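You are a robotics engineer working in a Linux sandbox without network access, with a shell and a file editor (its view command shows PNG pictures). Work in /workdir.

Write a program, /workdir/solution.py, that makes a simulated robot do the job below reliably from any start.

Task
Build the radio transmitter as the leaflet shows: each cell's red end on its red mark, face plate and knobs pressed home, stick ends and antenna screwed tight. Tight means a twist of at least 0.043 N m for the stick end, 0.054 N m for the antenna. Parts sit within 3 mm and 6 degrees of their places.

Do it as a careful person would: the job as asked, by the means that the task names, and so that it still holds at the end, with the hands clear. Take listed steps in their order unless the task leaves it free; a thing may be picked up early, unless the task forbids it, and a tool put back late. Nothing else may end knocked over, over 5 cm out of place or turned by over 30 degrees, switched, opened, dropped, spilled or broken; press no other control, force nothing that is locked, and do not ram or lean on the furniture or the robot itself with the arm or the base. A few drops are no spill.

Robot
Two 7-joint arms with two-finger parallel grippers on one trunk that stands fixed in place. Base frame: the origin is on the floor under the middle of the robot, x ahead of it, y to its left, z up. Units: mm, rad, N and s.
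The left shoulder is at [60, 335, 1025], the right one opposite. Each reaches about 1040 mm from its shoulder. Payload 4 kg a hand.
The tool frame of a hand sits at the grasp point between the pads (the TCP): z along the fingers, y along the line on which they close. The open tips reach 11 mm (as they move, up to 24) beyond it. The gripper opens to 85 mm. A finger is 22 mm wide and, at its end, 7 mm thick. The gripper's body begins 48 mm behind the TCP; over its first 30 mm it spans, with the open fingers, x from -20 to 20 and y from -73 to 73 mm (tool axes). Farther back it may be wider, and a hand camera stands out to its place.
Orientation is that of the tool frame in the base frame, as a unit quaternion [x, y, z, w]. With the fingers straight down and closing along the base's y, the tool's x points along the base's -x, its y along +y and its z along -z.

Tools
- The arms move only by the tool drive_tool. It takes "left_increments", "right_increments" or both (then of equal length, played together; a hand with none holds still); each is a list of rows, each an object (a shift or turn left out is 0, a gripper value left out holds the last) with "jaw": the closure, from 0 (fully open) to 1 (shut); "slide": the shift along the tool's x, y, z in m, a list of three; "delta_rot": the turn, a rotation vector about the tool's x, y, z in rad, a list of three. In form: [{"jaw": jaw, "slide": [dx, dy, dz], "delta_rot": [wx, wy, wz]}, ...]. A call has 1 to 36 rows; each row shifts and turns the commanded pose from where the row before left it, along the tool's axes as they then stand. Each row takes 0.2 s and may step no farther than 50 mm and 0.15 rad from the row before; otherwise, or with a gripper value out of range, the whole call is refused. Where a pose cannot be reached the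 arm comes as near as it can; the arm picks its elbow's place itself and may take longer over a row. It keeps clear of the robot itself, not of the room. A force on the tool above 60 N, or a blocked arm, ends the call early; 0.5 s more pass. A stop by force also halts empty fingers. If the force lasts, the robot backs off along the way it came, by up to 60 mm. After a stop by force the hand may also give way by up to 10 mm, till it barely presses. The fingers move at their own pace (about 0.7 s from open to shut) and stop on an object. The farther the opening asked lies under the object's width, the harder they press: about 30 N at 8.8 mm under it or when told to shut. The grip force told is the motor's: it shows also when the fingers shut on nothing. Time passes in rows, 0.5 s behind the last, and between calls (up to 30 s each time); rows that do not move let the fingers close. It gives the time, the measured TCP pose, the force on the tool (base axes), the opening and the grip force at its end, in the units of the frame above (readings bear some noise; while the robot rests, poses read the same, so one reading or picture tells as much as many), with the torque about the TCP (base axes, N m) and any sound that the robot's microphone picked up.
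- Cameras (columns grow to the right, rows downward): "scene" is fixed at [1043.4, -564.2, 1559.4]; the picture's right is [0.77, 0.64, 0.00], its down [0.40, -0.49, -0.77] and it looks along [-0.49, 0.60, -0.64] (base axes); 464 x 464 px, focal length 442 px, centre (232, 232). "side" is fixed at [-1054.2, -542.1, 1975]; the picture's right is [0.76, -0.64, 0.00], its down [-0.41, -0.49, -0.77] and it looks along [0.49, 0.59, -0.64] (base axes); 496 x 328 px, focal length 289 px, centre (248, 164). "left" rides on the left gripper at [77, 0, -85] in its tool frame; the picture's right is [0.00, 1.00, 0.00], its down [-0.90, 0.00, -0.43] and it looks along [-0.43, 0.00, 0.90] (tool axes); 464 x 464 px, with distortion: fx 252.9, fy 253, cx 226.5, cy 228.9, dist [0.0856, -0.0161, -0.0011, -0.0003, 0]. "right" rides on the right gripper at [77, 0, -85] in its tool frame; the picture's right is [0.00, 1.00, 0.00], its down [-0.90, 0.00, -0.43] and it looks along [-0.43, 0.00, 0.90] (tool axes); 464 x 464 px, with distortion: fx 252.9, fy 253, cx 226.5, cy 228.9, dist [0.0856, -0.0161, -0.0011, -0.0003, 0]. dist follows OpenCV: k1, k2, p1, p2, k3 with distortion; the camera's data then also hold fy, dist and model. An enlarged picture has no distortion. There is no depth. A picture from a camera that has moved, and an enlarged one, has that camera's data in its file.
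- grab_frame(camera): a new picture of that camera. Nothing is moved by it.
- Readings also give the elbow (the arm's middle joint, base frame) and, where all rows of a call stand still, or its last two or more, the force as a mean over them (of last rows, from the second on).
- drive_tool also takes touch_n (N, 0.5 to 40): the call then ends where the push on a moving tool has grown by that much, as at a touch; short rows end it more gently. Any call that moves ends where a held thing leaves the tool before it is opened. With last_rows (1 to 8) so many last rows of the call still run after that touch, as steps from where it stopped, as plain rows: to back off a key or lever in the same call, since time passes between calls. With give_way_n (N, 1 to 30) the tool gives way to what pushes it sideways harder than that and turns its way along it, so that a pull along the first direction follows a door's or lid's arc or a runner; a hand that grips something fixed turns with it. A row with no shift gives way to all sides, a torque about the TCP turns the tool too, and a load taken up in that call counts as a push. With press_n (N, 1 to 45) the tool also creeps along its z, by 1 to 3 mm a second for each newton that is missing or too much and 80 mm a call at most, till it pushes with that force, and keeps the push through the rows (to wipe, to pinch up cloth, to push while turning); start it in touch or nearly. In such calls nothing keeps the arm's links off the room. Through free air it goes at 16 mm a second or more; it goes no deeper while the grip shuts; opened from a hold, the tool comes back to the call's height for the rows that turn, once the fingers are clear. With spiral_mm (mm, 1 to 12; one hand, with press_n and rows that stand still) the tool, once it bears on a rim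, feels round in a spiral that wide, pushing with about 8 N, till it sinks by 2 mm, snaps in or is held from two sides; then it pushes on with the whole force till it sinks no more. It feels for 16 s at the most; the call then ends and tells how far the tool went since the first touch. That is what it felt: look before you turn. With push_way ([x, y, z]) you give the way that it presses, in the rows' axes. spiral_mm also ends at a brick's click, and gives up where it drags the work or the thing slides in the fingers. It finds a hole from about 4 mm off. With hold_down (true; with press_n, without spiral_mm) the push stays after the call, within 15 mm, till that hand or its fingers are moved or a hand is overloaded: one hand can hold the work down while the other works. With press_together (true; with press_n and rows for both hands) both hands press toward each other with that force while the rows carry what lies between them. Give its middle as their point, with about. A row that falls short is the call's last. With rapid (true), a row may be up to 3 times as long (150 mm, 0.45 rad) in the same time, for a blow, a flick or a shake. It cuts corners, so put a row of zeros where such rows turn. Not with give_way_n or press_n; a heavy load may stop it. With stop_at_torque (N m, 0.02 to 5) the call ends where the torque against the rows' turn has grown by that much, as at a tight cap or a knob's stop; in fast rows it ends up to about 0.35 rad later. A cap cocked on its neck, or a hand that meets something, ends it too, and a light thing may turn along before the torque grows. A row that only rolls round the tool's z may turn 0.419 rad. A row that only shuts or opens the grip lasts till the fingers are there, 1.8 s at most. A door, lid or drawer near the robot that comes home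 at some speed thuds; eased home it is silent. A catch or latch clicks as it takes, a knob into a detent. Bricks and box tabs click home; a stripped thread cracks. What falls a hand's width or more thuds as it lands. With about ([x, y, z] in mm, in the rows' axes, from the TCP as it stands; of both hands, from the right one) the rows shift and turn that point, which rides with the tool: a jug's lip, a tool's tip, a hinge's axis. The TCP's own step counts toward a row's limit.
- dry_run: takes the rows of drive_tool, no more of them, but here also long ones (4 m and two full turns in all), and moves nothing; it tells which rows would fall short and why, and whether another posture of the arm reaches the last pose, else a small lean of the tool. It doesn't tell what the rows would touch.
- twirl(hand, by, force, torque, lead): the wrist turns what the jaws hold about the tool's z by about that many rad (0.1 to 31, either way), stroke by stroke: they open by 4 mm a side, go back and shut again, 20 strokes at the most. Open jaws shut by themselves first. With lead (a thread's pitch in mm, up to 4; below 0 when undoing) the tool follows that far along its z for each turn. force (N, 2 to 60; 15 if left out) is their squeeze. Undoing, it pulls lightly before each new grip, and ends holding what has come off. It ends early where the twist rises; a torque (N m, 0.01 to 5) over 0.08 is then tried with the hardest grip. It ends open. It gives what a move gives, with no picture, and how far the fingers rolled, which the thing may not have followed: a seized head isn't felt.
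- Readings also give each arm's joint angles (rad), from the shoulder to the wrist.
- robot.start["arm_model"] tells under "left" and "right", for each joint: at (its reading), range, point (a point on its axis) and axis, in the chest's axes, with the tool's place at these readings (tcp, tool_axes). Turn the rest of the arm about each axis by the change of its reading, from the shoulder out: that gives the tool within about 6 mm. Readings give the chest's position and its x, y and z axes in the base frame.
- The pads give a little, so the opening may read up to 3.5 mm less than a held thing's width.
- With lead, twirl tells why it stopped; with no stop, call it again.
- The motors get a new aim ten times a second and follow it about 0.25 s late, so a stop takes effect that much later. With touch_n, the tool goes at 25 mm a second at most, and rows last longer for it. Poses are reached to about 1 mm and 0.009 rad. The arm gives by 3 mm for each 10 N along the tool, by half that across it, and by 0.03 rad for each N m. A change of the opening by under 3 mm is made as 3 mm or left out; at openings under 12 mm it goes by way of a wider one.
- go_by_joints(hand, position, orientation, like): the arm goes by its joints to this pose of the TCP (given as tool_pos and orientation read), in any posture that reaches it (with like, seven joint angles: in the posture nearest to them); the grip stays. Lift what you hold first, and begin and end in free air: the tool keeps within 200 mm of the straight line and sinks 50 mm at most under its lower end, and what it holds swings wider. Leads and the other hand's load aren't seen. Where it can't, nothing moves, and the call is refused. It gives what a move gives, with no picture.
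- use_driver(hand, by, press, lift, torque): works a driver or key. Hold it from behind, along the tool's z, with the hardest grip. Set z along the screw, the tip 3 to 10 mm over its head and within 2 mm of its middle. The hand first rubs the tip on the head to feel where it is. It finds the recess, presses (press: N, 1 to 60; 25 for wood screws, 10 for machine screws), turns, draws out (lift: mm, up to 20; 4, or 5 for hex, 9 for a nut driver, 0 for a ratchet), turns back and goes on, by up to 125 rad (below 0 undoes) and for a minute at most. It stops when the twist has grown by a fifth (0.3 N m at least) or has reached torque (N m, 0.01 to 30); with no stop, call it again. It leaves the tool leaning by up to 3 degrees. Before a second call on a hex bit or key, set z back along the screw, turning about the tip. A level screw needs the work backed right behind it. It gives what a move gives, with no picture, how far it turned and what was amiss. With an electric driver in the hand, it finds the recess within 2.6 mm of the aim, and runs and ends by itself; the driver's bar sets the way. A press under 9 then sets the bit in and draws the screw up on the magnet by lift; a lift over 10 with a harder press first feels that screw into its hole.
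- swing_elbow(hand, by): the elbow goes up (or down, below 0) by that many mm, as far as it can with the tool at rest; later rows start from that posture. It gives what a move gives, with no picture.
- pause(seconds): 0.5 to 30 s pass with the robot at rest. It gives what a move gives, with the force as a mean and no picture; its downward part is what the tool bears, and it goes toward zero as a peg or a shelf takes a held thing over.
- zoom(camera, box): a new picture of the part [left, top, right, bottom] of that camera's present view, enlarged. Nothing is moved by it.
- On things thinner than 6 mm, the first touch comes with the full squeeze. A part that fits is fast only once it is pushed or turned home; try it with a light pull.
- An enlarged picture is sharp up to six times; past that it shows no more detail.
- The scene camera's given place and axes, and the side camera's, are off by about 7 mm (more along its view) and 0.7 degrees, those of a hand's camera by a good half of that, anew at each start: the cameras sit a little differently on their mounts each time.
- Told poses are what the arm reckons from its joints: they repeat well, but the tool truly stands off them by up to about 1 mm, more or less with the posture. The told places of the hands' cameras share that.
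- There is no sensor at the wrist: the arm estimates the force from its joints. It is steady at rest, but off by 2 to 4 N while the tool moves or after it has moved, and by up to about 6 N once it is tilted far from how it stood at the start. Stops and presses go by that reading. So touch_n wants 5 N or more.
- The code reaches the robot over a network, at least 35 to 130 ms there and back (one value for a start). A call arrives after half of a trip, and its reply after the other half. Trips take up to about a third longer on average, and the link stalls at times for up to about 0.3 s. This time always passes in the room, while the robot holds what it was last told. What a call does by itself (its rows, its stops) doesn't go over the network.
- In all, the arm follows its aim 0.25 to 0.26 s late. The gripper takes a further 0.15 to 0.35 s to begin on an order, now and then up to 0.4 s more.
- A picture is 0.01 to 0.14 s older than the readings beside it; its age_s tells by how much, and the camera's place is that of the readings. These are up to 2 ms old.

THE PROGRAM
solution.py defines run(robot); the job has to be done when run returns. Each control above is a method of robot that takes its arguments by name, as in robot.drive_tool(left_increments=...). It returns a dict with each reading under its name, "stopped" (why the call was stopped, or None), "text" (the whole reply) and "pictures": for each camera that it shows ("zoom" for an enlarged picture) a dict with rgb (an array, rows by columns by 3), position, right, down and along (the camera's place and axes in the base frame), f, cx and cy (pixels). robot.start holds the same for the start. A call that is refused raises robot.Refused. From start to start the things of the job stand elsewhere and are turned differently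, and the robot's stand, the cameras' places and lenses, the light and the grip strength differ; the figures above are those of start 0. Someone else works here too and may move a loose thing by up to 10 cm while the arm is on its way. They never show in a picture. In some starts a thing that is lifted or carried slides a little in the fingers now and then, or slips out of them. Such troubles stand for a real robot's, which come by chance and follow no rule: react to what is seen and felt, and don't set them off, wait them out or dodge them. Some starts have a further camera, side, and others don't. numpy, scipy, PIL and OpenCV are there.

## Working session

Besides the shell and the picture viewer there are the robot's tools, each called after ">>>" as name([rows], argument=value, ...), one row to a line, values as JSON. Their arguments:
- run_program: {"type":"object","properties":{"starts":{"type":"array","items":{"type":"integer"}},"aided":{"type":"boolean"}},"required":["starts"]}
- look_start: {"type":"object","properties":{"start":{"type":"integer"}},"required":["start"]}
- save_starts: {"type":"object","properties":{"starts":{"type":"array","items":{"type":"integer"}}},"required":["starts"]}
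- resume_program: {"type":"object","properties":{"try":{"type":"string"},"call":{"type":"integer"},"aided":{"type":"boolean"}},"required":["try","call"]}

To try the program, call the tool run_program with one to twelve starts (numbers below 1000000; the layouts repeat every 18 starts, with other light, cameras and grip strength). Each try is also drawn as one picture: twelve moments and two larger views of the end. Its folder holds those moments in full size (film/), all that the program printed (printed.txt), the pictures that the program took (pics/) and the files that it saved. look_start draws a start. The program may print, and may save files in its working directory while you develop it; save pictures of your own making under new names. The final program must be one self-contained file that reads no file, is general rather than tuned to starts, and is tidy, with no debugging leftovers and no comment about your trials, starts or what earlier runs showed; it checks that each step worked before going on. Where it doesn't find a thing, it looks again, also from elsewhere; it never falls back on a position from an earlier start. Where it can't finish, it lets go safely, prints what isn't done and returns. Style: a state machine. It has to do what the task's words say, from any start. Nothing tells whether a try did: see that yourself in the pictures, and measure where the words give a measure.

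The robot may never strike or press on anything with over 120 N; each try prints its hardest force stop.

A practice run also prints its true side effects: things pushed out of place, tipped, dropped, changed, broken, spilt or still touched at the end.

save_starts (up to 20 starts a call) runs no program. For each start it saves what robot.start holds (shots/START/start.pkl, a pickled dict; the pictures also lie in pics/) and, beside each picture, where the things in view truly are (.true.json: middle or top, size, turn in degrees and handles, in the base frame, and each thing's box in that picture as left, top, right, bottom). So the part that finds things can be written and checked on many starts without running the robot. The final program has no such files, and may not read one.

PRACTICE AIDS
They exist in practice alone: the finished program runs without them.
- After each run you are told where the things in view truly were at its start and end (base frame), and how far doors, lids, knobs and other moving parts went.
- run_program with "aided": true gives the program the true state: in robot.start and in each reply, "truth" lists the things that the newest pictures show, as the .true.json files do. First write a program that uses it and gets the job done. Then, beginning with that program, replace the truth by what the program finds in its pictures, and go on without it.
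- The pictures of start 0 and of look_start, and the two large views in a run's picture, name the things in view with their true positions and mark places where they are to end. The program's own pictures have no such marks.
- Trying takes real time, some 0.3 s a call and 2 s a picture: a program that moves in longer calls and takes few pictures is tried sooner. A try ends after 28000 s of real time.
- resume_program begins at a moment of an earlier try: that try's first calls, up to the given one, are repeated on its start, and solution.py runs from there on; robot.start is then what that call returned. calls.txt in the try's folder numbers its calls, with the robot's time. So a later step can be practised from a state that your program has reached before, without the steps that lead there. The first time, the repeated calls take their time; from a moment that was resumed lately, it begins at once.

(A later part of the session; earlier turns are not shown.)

```bash
cd /workdir && cat src/c_product.py src/d_arm.py
```

```text
# ---------------------------------------------------------------- the product

UPRIGHT, LYING, FLIPPED = np.eye(4), spin(Y, 90), spin(Y, 180)
ROUND = 24


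@dataclass(eq=False)
class Kind:
    name: str
    colour: str                 # that of its first solid
    solids: list                # convex point sets
    outlines: list
    widths: tuple               # along x, y, z; 0 where it is not to be gripped
    holds: tuple                # heights of the points that the pads may close on, the best first
    turns: int                  # how many turns about z give the same thing
    entry: float                # how far it sinks into its seat before it is fastened
    rests: tuple = (UPRIGHT, LYING)
    twins: tuple = ()           # turns that leave its silhouette about the same
    mark: Outline = None        # what tells the twins apart
    depths: tuple = (7, 4, 1.5)  # how far the finger tips may pass the point, the best first
    fastening: str = 'set'
    drop: float = 0.0           # how far over its seat it may be let go
    thread: tuple = (0, 0)      # turns to go, pitch
    flutes: tuple = None        # count, radius, lowest and highest z

    def __post_init__(self):
        self.points = np.vstack(self.solids)
        self.middle = (self.points.min(0) + self.points.max(0)) / 2
        self.size = np.ptp(self.points, axis=0).max()
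        self.spare = self.thread[0] * self.thread[1]  # the thread's length
        self.skin = np.vstack([block(*zip(solid.min(0), solid.max(0)), 12) for solid in self.solids])


@dataclass(eq=False)
class Thing:
    kind: Kind
    pose: np.ndarray
    fitted: bool = False

    @property
    def middle(self):
        return at(self.pose, self.kind.middle)

    @property
    def solids(self):
        return [moved(self.pose, solid) for solid in self.kind.solids]


def bevelled(box, bevel):
    return np.vstack([box - bevel * np.sign(box - box.mean(0)) * (1 - axis) for axis in (X, Y, Z)])


def module(name, colour, half, height, face, long_axis):
    body = corners((-half[0], half[0]), (-half[1], half[1]), (0, height))
    mark = Outline(oblong(*face, height), 'pale' if colour == 'yellow' else 'either', Z)
    return Kind(name, colour, [body], [Outline(bevelled(body, 1.1), colour), mark], (2 * half[0], 2 * half[1], height),
                (height - 4, height / 2, 4), 2, 10, rests=(UPRIGHT, spin(long_axis, 90), swing(long_axis, Z)),
                twins=tuple(spin(long_axis, turn) for turn in (90, 180, 270)), mark=mark, drop=4.5)


def knob(name, colour, look, core, radius, height):
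    outlines = [Outline(lathe((radius, 0), (radius, height)), look, rough=0.35),
                Outline(ring(radius, height, 36), 'either', Z, rough=0.35), Outline(ring(radius, 0, 36), 'either', -Z, rough=0.35)]
    return Kind(name, colour, [lathe((core, 0), (core, height))], outlines, (0, 2 * core, height), (11, 5), ROUND, 10,
                twins=(FLIPPED,), mark=Outline(ring(3.2, 0), 'either', -Z), fastening='press', drop=3)


def make_gimbal():
    dome = lathe(*[(16.3 * np.cos(angle), 27.5 + 10.7 * np.sin(angle)) for angle in np.linspace(-0.23, 1.4, 10)])
    body, stud = corners((-20.9, 20.9), (-20.9, 20.9), (0, 25)), lathe((3.9, 38), (2.3, 52))
    outlines = [Outline(bevelled(body, 1.7), 'either', keep=lambda p: p[:, 2] < 23, rough=0.3),
                Outline(oblong(20.85, 20.85, 24.2), 'either', Z), Outline(dome, 'dark'), Outline(ring(3.85, 42.3), 'pale'),
                Outline(lathe((2.3, 43), (2.3, 51)), 'pale', keep=lambda p: p[:, 2] > 46)]
    return Kind('stick gimbal', 'black', [dome, body, stud], outlines, (0, 42, 0), (20, 12), 4, 10, drop=4.5)


def make_cell():
    green, red = lathe((8.9, 0), (8.9, 53)), lathe((8.9, 53), (8.9, 63.6))
    outlines = [Outline(green, 'green', keep=lambda p: p[:, 2] < 52, rough=0.55),
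                Outline(red, 'red', keep=lambda p: p[:, 2] > 54, rough=0.55)]
    return Kind('cell', 'green', [green, red], outlines, (0, 18, 0), (32.5,), ROUND, 11,
                rests=(LYING,), twins=(FLIPPED,), depths=(3, 2, 1), drop=7)


def make_plate():
    sheet, handle = corners((-90, 90), (-85, 85), (0, 4.5)), corners((-8.3, 15.7), (-7, 7), (4.5, 21.5))
    outlines = [Outline(oblong(90, 85, 4.5), 'either', Z), Outline(oblong(15, 29, 4.5, (-65, 5)), 'dark', Z),
                Outline(oblong(10.6, 24.15, 4.9, (-65, 5)), 'pale', Z)]
    outlines += [Outline(ring(24.1, 4.9, 48, (30.05, y)), 'dark', Z) for y in (-47, 47)]
    return Kind('face plate', None, [sheet, handle], outlines, (0, 14, 0), (16,), 1, 15, rests=(UPRIGHT,),
                fastening='press')


def make_stick_end():
    core, cap = lathe((6.3, 0), (6.3, 21)), lathe((7.3, 20.9), (7.3, 23.9), (6.5, 24.8))
    outlines = [Outline(lathe((6.9, 0), (6.9, 20.9)), 'red'), Outline(cap, 'red')]
    return Kind('stick end', 'red', [core, cap], outlines, (0, 14.5, 25), (20, 12, 5),
                ROUND, 6, rests=(UPRIGHT, spin(Y, 87)), twins=(FLIPPED,), mark=Outline(ring(2.9, 0), 'either', -Z),
                fastening='screw', thread=(6, 0.8), flutes=(20, 6.7, 3, 17))


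def make_antenna():
    rod, base = lathe((6.65, 12.5), (6.65, 42), (4.9, 85), (3, 88)), lathe((7, 0), (7, 12))
    return Kind('antenna', 'black', [rod, base], [Outline(rod, 'dark')], (0, 14, 0), (30, 44), ROUND, 8,
                twins=(FLIPPED,), fastening='screw', thread=(3, 1.0), flutes=(18, 6.8, 2, 10))


RADIO = module('radio module', 'yellow', (20, 11), 21, (14, 8), X)
DISPLAY = module('display module', 'blue', (12.9, 26.9), 26, (10.55, 24.1), Y)
MENU_KNOB = knob('menu knob', 'orange', 'orange', 13.3, 14.2, 15.7)
TRIM_KNOB = knob('trim knob', 'teal', 'cool', 8, 8.7, 16.7)
GIMBAL, CELL, PLATE, STICK_END, ANTENNA = make_gimbal(), make_cell(), make_plate(), make_stick_end(), make_antenna()

# The frame of the case has its origin in the middle of its underside.
POCKETS = [((29.4, 0), 20.6, 11.6), ((30.2, 47), 21.6, 21.6), ((30.2, -47), 21.6, 21.6), ((-65.1, 5), 13.6, 27.6)]
BAYS = [(-21, 40), (-21, -40)]
POSTS = [(-64, -62.1), (73, 62.1), (73, -62.1)]
AERIAL = (74, 0)
FRAMES = [Outline(oblong(x + rim, y + rim, 14, centre), look, Z)
          for centre, x, y in POCKETS for rim, look in ((3.1, 'pale'), (0, 'dark'))]
CASE = [Outline(corners((-90.1, 90.1), (-85.1, 85.1), (0, 32)), 'dark', keep=lambda p: p[:, 2] > 31.7)] \
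    + FRAMES + [Outline(ring(7, 30.6, 24, centre), 'pale', Z) for centre in POSTS]


def fence(half_x, half_y, thickness, top, centre=(0, 0)):
    """The tops of four walls round an oblong."""
    x, y, half = half_x + thickness / 2, half_y + thickness / 2, thickness / 2
    return [oblong(half, y + half, top, np.add(centre, (side * x, 0))) for side in (-1, 1)] \
        + [oblong(x + half, half, top, np.add(centre, (0, side * y))) for side in (-1, 1)]


CASE_TOPS = [oblong(90, 85, 4), *fence(86, 81, 4, 32), ring(5, 36, 12, AERIAL), ring(3, 47, 12, AERIAL)] \
    + [top for centre, x, y in POCKETS for top in fence(x, y, 3, 14, centre)] \
    + [top for centre in BAYS for top in (oblong(10, 34, 10, centre), *fence(9.6, 33.5, 3, 20.5, centre))] \
    + [ring(radius, z, 12, centre) for centre in POSTS for radius, z in ((7, 31), (3, 47))]
BOARD, TABLE = oblong(145, 300, 0, (-20, 0)), -12
BOARD_TOPS = [BOARD, *fence(92, 87, 8, 12)] \
    + [oblong(20, 2, 4, (-115, y + side)) for y in (-199, -261) for side in (-11.7, 11.7)] \
    + [oblong(80, 6, 12, (25, 205 + side)) for side in (-62, 62)]


def leaflet(red_ends):
    """The seats in the leaflet's order, as kinds and poses in the case."""
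    radio, *gimbals, display = (shift(*centre, 4) for centre, _, _ in POCKETS)
    cells = [shift(*bay, 19) @ spin(Z, 90 * end) @ LYING @ shift(0, 0, -32.5) for bay, end in zip(BAYS, red_ends)]
    return [(RADIO, radio), *((GIMBAL, pose) for pose in gimbals), *((CELL, pose) for pose in cells),
            (DISPLAY, display), (PLATE, shift(0, 0, 32)), *((STICK_END, pose @ shift(0, 0, 42)) for pose in gimbals),
            *((kind, shift(*post, 37)) for kind, post in zip((MENU_KNOB, TRIM_KNOB, TRIM_KNOB), POSTS)),
            (ANTENNA, shift(*AERIAL, 36))]


def finger_patches(width):
    """The light side of each finger's pad holder: its long edges, its front and its rear."""
    front, sideways = tip_length(width) - 4.2, LYING[:3, :3].T
    patches = []
    for side in (-1, 1):
        y = side * (width / 2 + 4.07)
        patches += [Outline(oblong(15, 2.54, 11, (16 - front, y)) @ sideways, 'pale', X,
                            lambda p: abs(p[:, 2] - front + 16) < 14.9),
                    Outline(oblong(0.2, 2.5, 11, (0.2 - front, y - 0.9 * side)) @ sideways, 'either', X,
                            lambda p: p[:, 2] > front - 0.01),
                    Outline(oblong(0.2, 2, 11, (33.7 - front, y)) @ sideways, 'either', X,
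                            lambda p: p[:, 2] < front - 33.89)]
    return patches


# ---------------------------------------------------------------- the arms

SWIVEL = np.radians(25)
GIVE = 0.67  # how far a pressing tool is commanded beyond its place, for each newton


def tip_length(width):
    """How far the finger tips stand beyond the TCP at this opening."""
    return np.sqrt(57.5 ** 2 - (width / 2 - 5.7) ** 2) - 32.7


def finger_points(width):
    tip, half = tip_length(width), width / 2
    one = np.vstack([block((-11, 11), (half, half + 7), (tip - 4, tip), 4.5),
                     block((-11, 11), (half, half + 7), (tip - 24, tip - 11), 7.5),
                     block((-8, 8), (half + 8, half + 12.5), (tip - 31, tip - 9), 5.5)])
    return np.vstack([one, one * [1, -1, 1]])


def hand_points(width):
    tip, half = tip_length(width), width / 2
    knuckle = block((-16, 16), (half + 10, half + 30), (tip - 55, tip - 36), 16)
    return np.vstack([knuckle, knuckle * [1, -1, 1], block((-18, 18), (-70, 70), (-70, -50), 20),
                      block((-54, -36), (-14, 14), (-120, -76), 20), block((66, 98), (-13, 13), (-105, -77), 17),
                      block((40, 86), (-44, 44), (-150, -122), 25), ring(38, -90, 12), ring(45, -180, 12)])


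class Chain:
    """Closed-form inverse kinematics of an arm with a ball shoulder and a ball wrist."""

    def __init__(self, model, chest):
        points, axes = np.array(model['point'], float), np.array(model['axis'], float)
        tool = np.array(model['tool_axes'], float).T
        self.shoulder = np.r_[points[0, :2], points[1, 2]] + chest
        self.upper, self.fore = norm(points[3] - points[1]), norm(points[5] - points[3])
        self.hand = norm(model['tcp'] - points[5])
        for i in range(6, -1, -1):
            back = spin(axes[i], -np.degrees(model['at'][i]))[:3, :3]
            axes[i + 1:], tool = axes[i + 1:] @ back.T, back @ tool
        self.signs = np.round([axes[i, 1 if i % 2 else 2] for i in range(7)])
        self.tool = np.round(tool)

    @staticmethod
    def euler(m):
        return (np.arctan2(m[..., 1, 2], m[..., 0, 2]), np.arccos(np.clip(m[..., 2, 2], -1, 1)),
                np.arctan2(m[..., 2, 1], -m[..., 2, 0]))

    def posture(self, poses):
        """The joint angles at these poses, and the distance from the shoulder to the wrist."""
        way = poses[..., :3, 3] - self.hand * poses[..., :3, 2] - self.shoulder
        span, way = norm(way, axis=-1, keepdims=True), unit(way)
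        up = unit(Z - way * way[..., 2:])
        bend = up * np.cos(SWIVEL) + np.sign(self.shoulder[1]) * np.cross(up, way) * np.sin(SWIVEL)
        reach = np.clip(span, 150, self.upper + self.fore - 0.1)
        along = (self.upper ** 2 - self.fore ** 2 + reach ** 2) / (2 * reach)
        elbow = along * way + np.sqrt(self.upper ** 2 - along ** 2) * bend
        upper, fore, hinge = unit(elbow), unit(reach * way - elbow), np.cross(bend, way)
        q1, q2, q3 = self.euler(np.stack([np.cross(hinge, upper), hinge, upper], -1))
        q5, q6, q7 = self.euler(np.stack([np.cross(hinge, fore), hinge, fore], -2) @ poses[..., :3, :3] @ self.tool.T)
        flip = abs(q5) > 2.1
        q5, q6, q7 = wrapped(q5 + np.pi * flip), np.where(flip, -q6, q6), wrapped(q7 + np.pi * flip)
        q4 = np.radians(angle_between(upper, fore))
        return np.stack([q1, q2, q3, q4, q5, q6, q7], -1) * self.signs, span[..., 0]

    def strain(self, poses):
        """How awkward these poses are; infinite where they should not be used."""
        joints, span = self.posture(poses)
        q5, q6, q7 = np.moveaxis(abs(joints[..., 4:]), -1, 0)
        spare = self.upper + self.fore - span
        excess = np.stack([(60 - spare) / 45, (400 - span) / 80, (q5 - 1.3) / 0.7, (0.6 - q6) / 0.4,
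                           (q6 - 1.6) / 0.3, (q7 - 2.3) / 0.55])
        return np.where(excess.max(0) > 1, np.inf, (np.maximum(excess, 0) ** 2).sum(0))

    def track(self, joints, poses):
        """The wrist's three joints, followed without a break from these angles through the poses."""
        wrists = [joints[4:]]
        for wrist in self.posture(np.array(poses))[0][:, 4:]:
            steps = wrapped(np.array([wrist, wrist * [1, -1, 1] + [np.pi, 0, np.pi]]) - wrists[-1])
            wrists.append(wrists[-1] + steps[abs(steps).sum(1).argmin()])
        return np.array(wrists)


class Arm:
    def __init__(self, robot, side):
        self.robot, self.side = robot, side
        self.chain = Chain(robot.start['arm_model'][side], robot.start['chest position'])
        self.heard = ''
        self.offset = np.zeros(3)  # added to the told positions, so that both arms agree
        self.read(robot.start)
        self.aim = self.pose
        self.told_mount = inv(self.pose) @ camera_pose(robot.start['pictures'][side])
        self.mount, self.balance = self.told_mount, np.full(3, 1 / 130, np.float32)
        self.outward = np.sign(self.chain.shoulder[1])
        self.rest = shift(self.chain.shoulder + [390, 50 * self.outward, -25]) @ spin(Z, 150 * self.outward) @ FLIPPED

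    def read(self, reply):
        rotation = Rotation.from_quat(reply[self.side + '_orientation']).as_matrix()
        self.pose = frame(rotation, reply[self.side + '_tool_pos'] + self.offset)
        self.joints = np.array(reply[self.side + '_joint angles'])
        self.width, self.squeeze = reply[self.side + '_width'], reply[self.side + '_grasp_force']
        self.heard += ' '.join(text for text in reply['text'].split('\n') if text.startswith('heard'))

    def correct(self, offset):
        self.offset = self.offset + offset
        self.pose, self.aim = shift(offset) @ self.pose, shift(offset) @ self.aim

    def follow(self, steps, **options):
        """Plays poses and openings (numbers) in turn; tells whether a touch or a search ended it."""
        for first in range(0, len(steps), 36):
            rows = []
            for step in steps[first:first + 36]:
                if np.ndim(step):
                    change, self.aim = inv(self.aim) @ step, step
                    rows.append({'slide': (change[:3, 3] / 1000).tolist(), 'delta_rot': turn_of(change).tolist()})
                else:
                    rows.append({'jaw': float(np.clip(1 - step / 85, 0, 1))})
            try:
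                reply = self.robot.drive_tool(**{self.side + '_increments': rows}, **options)
            except self.robot.Refused as refusal:
                self.aim = self.pose
                raise Setback(f'a move was refused: {refusal}')
            self.read(reply)
            short = 'out of reach' in reply['text']
            felt = 'touch_n' in options or 'press_n' in options
            self.aim = blend(self.aim, self.pose, 1 if short or reply['stopped'] or 'press_n' in options else 0.4)
            if short or (reply['stopped'] and not felt):
                raise Setback(f"the {self.side} arm {reply['stopped'] or 'fell short'}")
            if reply['stopped']:
                return True
        return False

    def go(self, goal, stride=40.0, **options):
        return self.follow(line(self.aim, goal, stride), **options)

    def settle(self, goal):
        """Goes to the goal, and again while the tool stands beside it."""
        for _ in range(3):
            self.go(goal, 8)
            if norm((self.pose - goal)[:2, 3]) < 0.5:
                return

    def grip(self, width):
        self.follow([width])

    def release(self, width):
        """Opens to this width, and farther if the fingers still bear on something between them."""
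        self.grip(width)
        if self.squeeze > 5 and self.width > width - 1:
            self.grip(self.width + 5)

    def press(self, force, steps=None, **options):
        """Pushes straight down with this force, at rest or through the given poses, and lets up again."""
        way = (-Z @ self.aim[:3, :3]).tolist()
        self.follow(steps or [self.aim] * 5, press_n=force, push_way=way, **options)
        try:
            self.jump(self.pose, self.joints)
        except Setback:
            self.aim = shift(0, 0, -GIVE * force) @ self.pose

    def press_home(self):
        """Pushes firmly, and harder if no snap has been heard."""
        self.press(27)
        if 'snap' not in self.heard:
            self.press(35)

    def holds(self, width):
        return abs(self.width + 1 - width) < 3.5

    def jump(self, goal, joints=None):
        """Goes by the joints, into this posture or else the one that the plans count on."""
        joints = self.chain.posture(goal)[0] if joints is None else joints
        try:
            reply = self.robot.go_by_joints(
                hand=self.side, position=(goal[:3, 3] - self.offset).tolist(), like=joints.tolist(),
                orientation=Rotation.from_matrix(goal[:3, :3]).as_quat().tolist())
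        except self.robot.Refused as refusal:
            raise Setback(f'a move was refused: {refusal}')
        self.read(reply)
        self.aim = self.pose if reply['stopped'] else goal
        if reply['stopped']:
            raise Setback(f"the {self.side} arm {reply['stopped']}")

    def strain(self, poses):
        """How awkward these poses are, with the other arm at rest; infinite where they should not be used."""
        across = -self.outward * poses[..., 1, 3]
        return self.chain.strain(poses) + np.where(across > 190, np.inf, np.maximum(across, 0) / 200)

    def drawn_in(self, pose):
        """The pose, brought toward the shoulder if the arm would be stretched too far."""
        excess = self.chain.posture(pose)[1] - (self.chain.upper + self.chain.fore - 12)
        return shift(1.1 * max(excess, 0) * unit((self.chain.shoulder - pose[:3, 3]) * [1, 1, 0])) @ pose

    def glide(self, start, goal):
        """A straight path that leaves the wrist in its planned posture, or None."""
        lean = swing(start[:3, 2], goal[:3, 2])
        roll = np.degrees(turn_of(inv(lean @ start) @ goal)[2])
        for turn in (roll, roll - 360 * np.sign(roll)):
            tilt = turn_of(lean)
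            count = int(max(norm(goal[:3, 3] - start[:3, 3]) / 40, (norm(tilt) + abs(np.radians(turn))) / 0.13)) + 1
            path = [frame((spin(tilt, np.degrees(t)) @ start @ spin(Z, turn * t))[:3, :3],
                          (1 - t) * start[:3, 3] + t * goal[:3, 3]) for t in np.arange(1, count + 1) / count]
            wrists = self.chain.track(self.joints, path)
            if (abs(wrists).max(0) < [2.6, 1.98, 2.97]).all() and abs(np.diff(wrists, axis=0)).max() < 0.8 \
                    and abs(wrists[-1] - self.chain.posture(goal)[0][4:]).max() < 0.1:
                return path
        return None

    def fly(self, goal):
        path = self.glide(self.aim, goal)
        self.follow(path) if path else self.jump(goal)

    def picture(self, point=None, size=None):
        """An undistorted picture of the whole view, or of a square of this size round the point."""
        box = [0, 0, PIXELS, PIXELS]
        if point is not None:
            lens = self.robot.start['pictures'][self.side]
            local = at(inv(self.pose @ self.mount), point)
            ray, (k1, k2) = local[:2] / local[2], lens.get('dist', (0, 0))[:2]
            ray = ray * np.polyval([k2, k1, 1], min(ray @ ray, 2))
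            half = np.clip(lens['f'] * size / local[2] / 2, PIXELS / 12 + 1, PIXELS / 2)
            middle = np.clip(lens['f'] * ray + [lens['cx'], lens['cy']], half, PIXELS - half)
            box = np.r_[middle - half, middle + half].astype(int).tolist()
        return View(self, self.robot.zoom(camera=self.side, box=box)['pictures']['zoom'])

    def viewpoints(self, point, direction, distance):
        """The tool poses, one for each roll, at which the camera sees the point along this direction."""
        camera = shift(point - distance * unit(direction)) @ swing(Z, unit(direction))
        return np.array([camera @ spin(Z, roll) @ spin(X, -8) @ inv(self.mount) for roll in range(0, 360, 15)])
```

```bash
cd /workdir && cat src/e_bench.py src/f_plan.py
```

```text
# ---------------------------------------------------------------- the bench and what lies on it

GRID = np.array([900, 1100])
CELL_X, CELL_Y = np.indices(GRID) - GRID[:, None, None] / 2
# how high other people's things may stand beside and behind the board
UNKNOWN = np.float32(np.maximum(np.interp(abs(CELL_Y) - BOARD[:, 1].max(), [2, 16, 36, 52, 110], [TABLE, 45, 55, 95, 105]),
                                np.interp(CELL_X - BOARD[:, 0].max(), [55, 160], [TABLE, 95])))
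# spreads of the fits: of a first guess, of a new thing, of one that lies flat, of one seen before, ...
ROUGH, LOOSE = (8, 8, 2, 4, 4, 25), (8, 8, 4, 10, 10, 25)
FLAT, NEARBY = (4, 4, 0.15, 0.2, 0.2, 10), (2.5, 2.5, 0.6, 0.3, 0.3, 8)
# ... of one in the hand, of one in its seat, and of the case
IN_HAND, IN_SEAT, IN_NEST = (1.5, 0.3, 1.5, 0.7, 5, 0.7), (0.8, 0.8, 1, 1.5, 1.5, 2), (1.5, 1.5, 0.3, 0.1, 0.1, 1)
SURE, FOUND = 0.7, 0.5  # the least scores of a fit and of a search


def heights_of(tops):
    """A map in the board's frame, one cell a mm, of how high these convex things stand."""
    heights = np.full(GRID, TABLE, np.float32)
    for top in sorted(tops, key=lambda points: points[:, 2].max()):
        cells = np.rint(top[:, :2] + GRID / 2).astype(np.int32)[:, ::-1]
        cv2.fillConvexPoly(heights, cv2.convexHull(np.ascontiguousarray(cells)), float(top[:, 2].max()))
    return heights


def widened(heights, margin):
    return cv2.dilate(heights, cv2.getStructuringElement(cv2.MORPH_ELLIPSE, (2 * margin + 1,) * 2))


def look_up(heights, points):
    cells = np.clip(points[..., :2] + GRID / 2 + 0.5, 0, GRID - 1).astype(int)
    return heights[cells[..., 0], cells[..., 1]]


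def blobs(view, kind, hidden, height):
    """The points at this height where the view has a patch of the kind's colour and size."""
    mask = np.uint8(view.map(kind.colour) * (1 - hidden) > 0.35)
    if kind is DISPLAY:
        mask = cv2.morphologyEx(mask, cv2.MORPH_CLOSE, np.ones((13, 13), np.uint8))
    extent = np.sort(np.ptp(kind.solids[0], axis=0))
    for contour in cv2.findContours(mask, cv2.RETR_CCOMP, cv2.CHAIN_APPROX_NONE)[0]:
        pixel, size, _ = cv2.minAreaRect(contour)
        point = view.ground(np.array(pixel), height)
        short, long = np.sort(size) * at(inv(view.camera), point)[2] / view.f
        if 0.6 * extent[0] < short < 1.9 * extent[1] and 0.4 < long / extent[2] < 1.9 and cv2.contourArea(contour, True) < 0:
            yield point


def mark_evidence(views, thing):
    """1 if the pictures show the thing's mark where its pose puts it, -1 if they don't, 0 if they can't."""
    mark, votes = thing.kind.mark, 0
    for view in views if mark else ():
        to_camera = inv(view.camera) @ thing.pose
        for _, points, pixels, _ in trace(view, [mark], to_camera, View.shows):
            centre = mark.points.mean(0)
            inside, outside = (view.pixels(moved(to_camera, points + step * unit(points - centre))) for step in (-1.5, 1.6))
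            if np.percentile(norm(inside - outside, axis=1), 10) > 2:
                inside, outside = (np.nan_to_num([view.read(view.rgb[..., i], side).mean() for i in range(3)])
                                   for side in (inside, outside))
                votes += 1 if norm(inside - outside) > 0.2 * norm(outside) else -1
    return np.sign(votes)


def flute_pattern(view, kind, seat):
    """The light and dark of the flutes that face the camera, along the girth of the seated part."""
    _, radius, low, high = kind.flutes
    pose = fit([view], kind.outlines, seat, IN_SEAT)[0]
    x, y, _ = at(inv(seat), view.camera[:3, 3])
    angles, heights = np.meshgrid(np.arctan2(y, x) + np.linspace(-0.9, 0.9, 100), np.linspace(low, high, 12))
    points = np.stack([radius * np.cos(angles), radius * np.sin(angles), heights], -1)
    profile = np.nan_to_num(view.colours(moved(pose, points))).sum((0, 2))
    return unit(gaussian_filter1d(profile, 1.5) - gaussian_filter1d(profile, 7))


class Bench:
    def __init__(self, case):
        self.case = self.board = case
        self.things = []

    def local(self, points):
        return moved(inv(self.board), points)

    def move_case(self, motion):
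        self.case = motion @ self.case
        for thing in self.things:
            if thing.fitted:
                thing.pose = motion @ thing.pose

    def heights(self, things):
        return heights_of(BOARD_TOPS + [self.local(moved(self.case, top)) for top in CASE_TOPS]
                          + [self.local(solid) for thing in things for solid in thing.solids])

    def floor(self, without=None):
        """The heights of all that a small part may lie on."""
        return self.heights([thing for thing in self.things
                             if (thing.fitted or thing.kind is PLATE) and thing is not without])

    def clearance(self, heights, poses, points):
        """For each pose, how far these points that ride with it stay over the heights."""
        points = moved(inv(self.board) @ poses, points)
        return (points[..., 2] - look_up(heights, points)).min(-1)

    def sight(self, heights, load=None):
        """A test of which points a view shows past the hand, its load and things of these heights."""
        def shows(view, local):
            rays = local[:, None] - np.arange(3, 60, 2.5)[:, None] * unit(local)[:, None]
            free = view.shows(local) & (self.clearance(heights, view.camera, rays) > -1)
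            if load is not None:
                cover = view.stencil([moved(inv(view.camera), solid) for solid in load.solids], 4)
                free &= view.read(cover, view.pixels(local)) < 0.5
            return free
        return shows

    def level(self, floor, point):
        return self.board[2, 3] + np.median(look_up(floor, self.local(point + ring(4, 0, 7))))

    def rested(self, kind, turn, eye, point, floor):
        """The pose, turned so, in which the kind rests with its first solid on the ray from the eye to the point."""
        points, centre = moved(turn, kind.points), at(turn, kind.solids[0].mean(0))
        for _ in range(2):
            height = self.level(floor, point) + centre[2] - points[:, 2].min()
            point = eye + (point - eye) * (height - eye[2]) / (point - eye)[2]
        return shift(point - centre) @ turn

    def flattened(self, thing, floor):
        """The pose in which the thing lies flat, if it is near one."""
        kind, up = thing.kind, Z @ thing.pose[:3, :3]
        ups = np.vstack([np.eye(3), -np.eye(3)])
        if kind.turns == ROUND and abs(up[2]) < 0.5:
            slope = kind.rests[-1][2, 2]
            ups = np.array([np.r_[unit(up[:2]) * np.sqrt(1 - slope ** 2), slope]])
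        up = thing.pose[:3, :3] @ ups[(ups @ up).argmax()]
        pose = about(thing.middle, swing(up, Z)) @ thing.pose
        sink = self.level(floor, thing.middle) - moved(pose, kind.points)[:, 2].min()
        return shift(0, 0, sink) @ pose if abs(sink) < 5 and angle_between(up, Z) < 9 else None

    def refine(self, views, kind, guess, floor):
        """A score, and the thing as these views show it near the guess; lying flat counts as likelier."""
        shows = self.sight(floor)
        pose, score = fit(views, kind.outlines, guess, LOOSE, shows=shows)
        points = self.local(moved(pose, kind.points))
        score -= 0.1 * np.clip(look_up(floor, points).min() - points[:, 2].min() - 1, 0, 2)
        for flat in [self.flattened(Thing(kind, near), floor) for near in (pose, guess)]:
            if flat is not None:
                flat, support = fit(views, kind.outlines, flat, FLAT, shows=shows)
                if support + 0.15 > score:
                    pose, score = flat, support + 0.15
        return score, Thing(kind, pose)

    def recognise(self, views, kind, point, floor):
        """The ways in which a thing of this kind may lie near the point, as scores and things, the best first."""
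        def ranked(turns):
            poses = (self.rested(kind, turn, views[0].camera[:3, 3], point, floor) for turn in turns)
            fits = (fit(views[:1], kind.outlines, pose, ROUGH, (5, 3, 1.5)) for pose in poses)
            return [pose for pose, _ in sorted(fits, key=lambda found: -found[1])]

        def best_of(poses):
            return max((self.refine(views, kind, pose, floor) for pose in poses), key=lambda found: found[0])

        poses = []
        for rest, tip in product(kind.rests, self.tips(point, kind.size)):
            period = 360 / kind.turns if rest is UPRIGHT else 180 if kind.mark else 360
            poses += ranked(tip @ spin(Z, yaw) @ rest for yaw in np.arange(0, period, 18))[:2]
        best = best_of(poses)
        if best[0] < 1:
            tilted = [spin(axis, 20) @ frame(pose[:3, :3], 0) for axis in ring(1, 0, 6) for pose in poses]
            best = max(best, best_of(ranked(tilted)[:3]), key=lambda found: found[0])
        return self.weigh(views, best[1], floor)

    def weigh(self, views, thing, floor):
        """Of the thing and its twins, those that the views leave possible, with their scores, the best first."""
        kind = thing.kind
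        ways = [self.refine(views, kind, thing.pose @ about(kind.middle, twin), floor) for twin in (UPRIGHT, *kind.twins)]
        odds = np.array([score + 0.3 * mark_evidence(views, way) for score, way in ways])
        return [ways[i] for i in np.argsort(-odds) if odds[i] > odds.max() - 0.15]

    def overhang(self, point):
        """How far the point lies beyond the board's edges along x and y, and to which sides."""
        offset = (self.local(point[None])[0] - BOARD.mean(0))[:2]
        return abs(offset) - np.ptp(BOARD, axis=0)[:2] / 2, np.sign(offset)

    def beyond_board(self, point):
        return norm(np.maximum(self.overhang(point)[0], 0))

    def tips(self, point, size):
        """How a thing of this size may lean at the point: not at all, or over an edge of the board."""
        return [UPRIGHT] + [spin(np.cross(Z, side * way), 17) for excess, side, way
                            in zip(*self.overhang(point), self.board[:3, :2].T) if -8 < excess < 0.9 * size]

    def leads(self, view, kind, thorough):
        """Points where a thing of this kind may lie that is not known yet; at first only on the bare board."""
        known = [thing for thing in self.things if not thorough or thing.kind.colour == kind.colour
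                 or not (thing.fitted or thing.kind is PLATE)]
        solids = [solid for thing in known for solid in thing.solids] + [moved(self.case, CASE[0].points)] * (not thorough)
        hidden = np.maximum(view.hand(), view.stencil([moved(inv(view.camera), solid) for solid in solids], 1))
        points = blobs(view, kind, hidden, self.board[2, 3] + (30 if kind.colour == 'black' else 8))
        return sorted((point for point in points if self.beyond_board(point) < (160 if thorough else 35)),
                      key=self.beyond_board)


# ---------------------------------------------------------------- planning

LEANS = np.arange(-13, 15) * 90 / 7
GOOD_ENOUGH, DETOUR = 5.0, 3.0
WIDE_GAP, NARROW_GAP, RELEASE_GAP = 5.0, 2.5, 2.0


@dataclass
class Move:
    """One hand takes a thing at one tool pose and lets it go at another."""
    thing: Thing
    arm: Arm
    take: np.ndarray
    put: np.ndarray
    width: float
    gap: float          # between each open finger and the thing
    cost: float         # infinite if it can't be made
    to_seat: bool
    rise: float = 0.0   # how far over its place the thing has to be let go


@cache
def grasps(kind):
    """Tool poses in the kind's frame, the widths there, and how poor each grasp is."""
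    found = []
    for axis, width in zip((X, Y, Z), kind.widths):
        if not width:
            continue
        endwise = axis is Z
        ahead = X if endwise else -Z
        signs = (1, -1) if endwise or kind.turns == 1 else (1,)
        leans = [0] if endwise and kind.turns == ROUND else LEANS
        holds = [kind.middle[2]] if endwise else kind.holds
        for sign, lean, (i, hold), (j, depth) in product(signs, leans, enumerate(holds), enumerate(kind.depths)):
            tool = shift(*kind.solids[-1].mean(0)[:2], hold) @ spin(axis, lean) \
                @ frame(np.c_[np.cross(sign * axis, ahead), sign * axis, ahead], 0) @ shift(0, 0, depth - tip_length(width))
            skin = moved(inv(tool), kind.skin)
            if ((skin[:, 2] < -42) & (abs(skin[:, 0]) < 24)).any():
                continue
            found.append((tool, width, 0.3 * i + 0.6 * j ** 2))
            slant = float(tool[2, 0] * tool[2, 2])
            corner_ways = () if kind.turns != ROUND else (1, -1) if endwise else (np.sign(slant),) * (abs(slant) > 0.35)
            found += [(tool @ shift(way * (3.5 + 0.65 * depth), 0, 0), width, 0.3 + 0.3 * i + 0.5 * j ** 2) for way in corner_ways]
    return tuple(map(np.array, zip(*found)))


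def variants(kind, pose):
    """The poses that look the same as this one; of a round thing, the first has its y axis level."""
    if kind.turns == ROUND:
        pose = pose @ spin(Z, np.degrees(np.arctan2(pose[2, 1], pose[2, 0])))
    return np.array([pose @ spin(Z, 360 * i / kind.turns) for i in range(kind.turns)])


class Planner:
    """Finds the ways to move one thing among the others."""

    def __init__(self, arms, bench, thing, ignored=None):
        self.arms, self.bench, self.thing, self.kind = arms, bench, thing, thing.kind
        self.heights = bench.heights([other for other in bench.things if other not in (thing, ignored)])
        self.tight, self.roomy, self.coarse = (widened(self.heights, margin) for margin in (1, 4, 7))

    def fingers(self, heights, tools, width, gap):
        return self.bench.clearance(heights, tools, np.vstack([finger_points(width), finger_points(width + 2 * gap)]))

    def hover(self, pose, tools, width):
        """The tool poses raised till the finger tips are well clear of the thing at this pose."""
        tips = moved(tools, oblong(11, width / 2 + 7, tip_length(width)))[..., 2].min(-1)
        risk = -self.bench.clearance(UNKNOWN, tools, hand_points(width + 10))
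        lifted = tools.copy()
        lifted[..., 2, 3] += np.maximum(moved(pose, self.kind.points)[:, 2].max() + 14 - tips,
                                        np.maximum(risk, self.kind.entry + 18))
        return lifted

    def margins(self, tools, width, gap, drop):
        """How far each tool pose has to be raised for the fingers to stay free, and the room under the hand."""
        rise = np.maximum((2 if drop else 0.7) - self.fingers(self.tight, tools, width, gap), 0)
        return rise, self.bench.clearance(self.coarse, tools, hand_points(width + 2 * gap))

    def costs(self, pose, tools, width, gap, drop):
        """For each arm and tool pose, the cost of holding the thing so at this pose."""
        costs = np.array([arm.strain(tools) for arm in self.arms])
        use = np.isfinite(costs).any(0)
        tools = tools[use]
        lifted = self.hover(pose, tools, width)
        costs[:, use] = np.maximum(costs[:, use], [arm.strain(lifted) for arm in self.arms])
        rise, hand = self.margins(tools, width, gap, drop)
        room = self.fingers(self.roomy, tools, width, gap) + rise
        risk = self.bench.clearance(UNKNOWN, tools, hand_points(width + 2 * gap))
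        sight = unit(tip_length(width) * Z - self.arms[0].mount[:3, 3]) @ tools[:, 2, :3].T
        costs[:, use] += np.where((rise > drop) | (hand < 4), np.inf, 0) + 0.2 * rise \
            + np.clip((2.5 - room) / 3, 0, 0.8) + np.clip((20 - hand) / 20, 0, 1) + np.maximum(10 - risk, 0) / 6 \
            + 1.2 * (1 + sight) + (angle_between(tools[:, :3, 2], -Z) / 50) ** 2 + 5 * abs(tools[:, 2, 1])
        return costs

    def options(self, pose, gap, drop=0.0):
        """The costs by arm, grasp and variant of holding the thing at this pose, and the tool poses."""
        poses, widths, _ = grasps(self.kind)
        tools = variants(self.kind, pose) @ poses[:, None]
        costs = np.full((len(self.arms), *tools.shape[:2]), np.inf)
        likely = (tools[..., 2, 2] < -0.56) & (abs(tools[..., 2, 1]) < 0.42)
        for width in np.unique(widths):
            use = likely & (widths == width)[:, None]
            if use.any():
                costs[:, use] = self.costs(pose, tools[use], width, gap, drop)
        return costs, tools

    def stations(self):
        """Poses at free spots of the board where the thing may be set down."""
        kind, stations = self.kind, []
        room = cv2.distanceTransform(np.uint8(self.heights == 0), cv2.DIST_L2, 3)
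        worth = np.where(room > min(kind.size / 2, 25) + 10, np.minimum(room, 40) - 0.03 * abs(CELL_Y) - 0.08 * CELL_X, -np.inf)
        rests = [*kind.rests[:2], *[FLIPPED] * (kind.turns == ROUND and kind.mark is not None)]
        turns = [spin(Z, yaw) @ rest for rest in rests
                 for yaw in (np.arange(0, 360 / kind.turns, 15) if abs(rest[2, 2]) > 0.5 else range(0, 360, 30))]
        for _ in range(0 if kind is PLATE else 6):
            cell = np.unravel_index(worth.argmax(), GRID)
            if np.isfinite(worth[cell]):
                spot = np.array([CELL_X[cell], CELL_Y[cell], 0])
                worth[np.hypot(CELL_X - spot[0], CELL_Y - spot[1]) < 75] = -np.inf
                for turn in turns:
                    foot = np.r_[at(turn, kind.middle)[:2], moved(turn, kind.points)[:, 2].min()]
                    if self.bench.clearance(self.roomy, self.bench.board @ shift(spot - foot) @ turn, kind.points) > -1:
                        stations.append(self.bench.board @ shift(spot - foot) @ turn)
        return stations

    def takes(self, gap, failures):
        """The options where the thing lies; tool poses like those that have failed cost more."""
        costs, tools = self.options(self.thing.pose, gap)
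        for failure in failures:
            likeness = np.einsum('...ij,ij', tools[..., :3, :3], failure[:3, :3]) - 3
            costs += 2.5 * np.exp(6 * likeness - norm(tools[..., :3, 3] - failure[:3, 3], axis=-1) / 25)
        return costs + grasps(self.kind)[2][:, None], tools

    def cheapest(self, start, targets, onward, gap):
        totals = start[0].min(2) + np.array([costs.min(2) for costs, _ in targets]) + np.reshape(onward, (-1, 1, 1))
        target, arm, grasp = np.unravel_index(totals.argmin(), totals.shape)
        take, put = (tools[grasp, costs[arm, grasp].argmin()] for costs, tools in (start, targets[target]))
        return Move(self.thing, self.arms[arm], take, put, grasps(self.kind)[1][grasp], gap, totals.min(), onward[target] == 0)

    def to_seat(self, seat, gap, failures):
        """The first move on the cheapest way to the seat, with up to two stops between."""
        start, targets = self.takes(gap, failures), [self.options(seat, RELEASE_GAP, self.kind.drop)]
        move = self.cheapest(start, targets, [0], gap)
        if move.cost < GOOD_ENOUGH or not np.isfinite(start[0]).any():
            return move
        targets += [self.options(station, WIDE_GAP) for station in self.stations()]
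        costs = np.array([costs.min(2) for costs, _ in targets])
        links = np.array([(cost + costs + grasps(self.kind)[2]).min((1, 2)) for cost in costs]) + DETOUR
        onward = np.r_[0, links[1:, 0]]
        return self.cheapest(start, targets, np.r_[0, (links[1:] + onward).min(1)], gap)

    def away_from(self, point, gap, failures):
        """A move that takes the thing well away from the point, without changing the way that it rests."""
        stations = self.stations() + [self.thing.pose]
        onward = [np.inf if norm(pose[:2, 3] - point[:2]) < 140 else DETOUR + abs(pose[2, 2] - self.thing.pose[2, 2])
                  for pose in stations]
        return self.cheapest(self.takes(gap, failures), [self.options(pose, WIDE_GAP) for pose in stations], onward, gap)

    def upright_grips(self, seat, gap):
        """The options at the seat that grip the thing near its top, with little lean."""
        costs, tools = self.options(seat, gap)
        poses, widths, poor = grasps(self.kind)
        good = (poses[:, 2, 2] < -0.75) & (widths == self.kind.widths[1])
        return np.where(good[:, None], costs + poor[:, None], np.inf), tools

    def stroke(self, seat):
        """The arm, the tool pose and the angle of the best clockwise stroke about the seat's axis."""
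        costs, tools = self.upright_grips(seat, 4)
        best = (np.inf, None, None, None)
        for steps in range(2, 8):
            totals = np.max([np.roll(costs, i, 2) for i in range(steps + 1)], 0) + 16 / steps
            arm, grasp, variant = np.unravel_index(totals.argmin(), totals.shape)
            if totals.min() < best[0]:
                best = (totals.min(), self.arms[arm], tools[grasp, variant], steps * 360 / ROUND)
        if best[1] is None:
            raise Setback(f'no hand can turn the {self.kind.name}')
        return best[1:]

    def push(self, seat):
        """The arm and the tool pose at which the shut finger tips bear on the top of the seated thing."""
        costs, tools = self.upright_grips(seat, RELEASE_GAP)
        costs = costs + 8 * (1 + tools[..., 2, 2])
        if not np.isfinite(costs.min()):
            raise Setback(f'no hand can press the {self.kind.name}')
        arm, grasp, variant = np.unravel_index(costs.argmin(), costs.shape)
        tool, knob = tools[grasp, variant], self.kind.solids[-1]
        corner = at(tool, [-8.5 * np.clip(tool[2, 0] / 0.15, -1, 1), 0, tip_length(0)])
        return self.arms[arm], shift(at(seat, [*knob.mean(0)[:2], knob[:, 2].max()]) - corner) @ tool


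def next_move(arms, bench, thing, seat, failures):
    """The move that brings the thing nearer to its seat, or else one that takes a neighbour out of its way."""
    planner = Planner(arms, bench, thing)
    for gap in (WIDE_GAP, NARROW_GAP):
        move = planner.to_seat(seat, gap, failures)
        if np.isfinite(move.cost):
            return move
    neighbours = [other for other in bench.things if not other.fitted and other is not thing
                  and norm(other.middle - thing.middle) < 135]
    for other in sorted(neighbours, key=lambda other: norm(other.middle - thing.middle)):
        if np.isfinite(Planner(arms, bench, thing, other).to_seat(seat, NARROW_GAP, failures).cost):
            for gap in (WIDE_GAP, NARROW_GAP):
                move = Planner(arms, bench, other).away_from(thing.middle, gap, failures)
                if np.isfinite(move.cost):
                    return move
    raise Setback(f'there is no way to take hold of the {thing.kind.name}')
```

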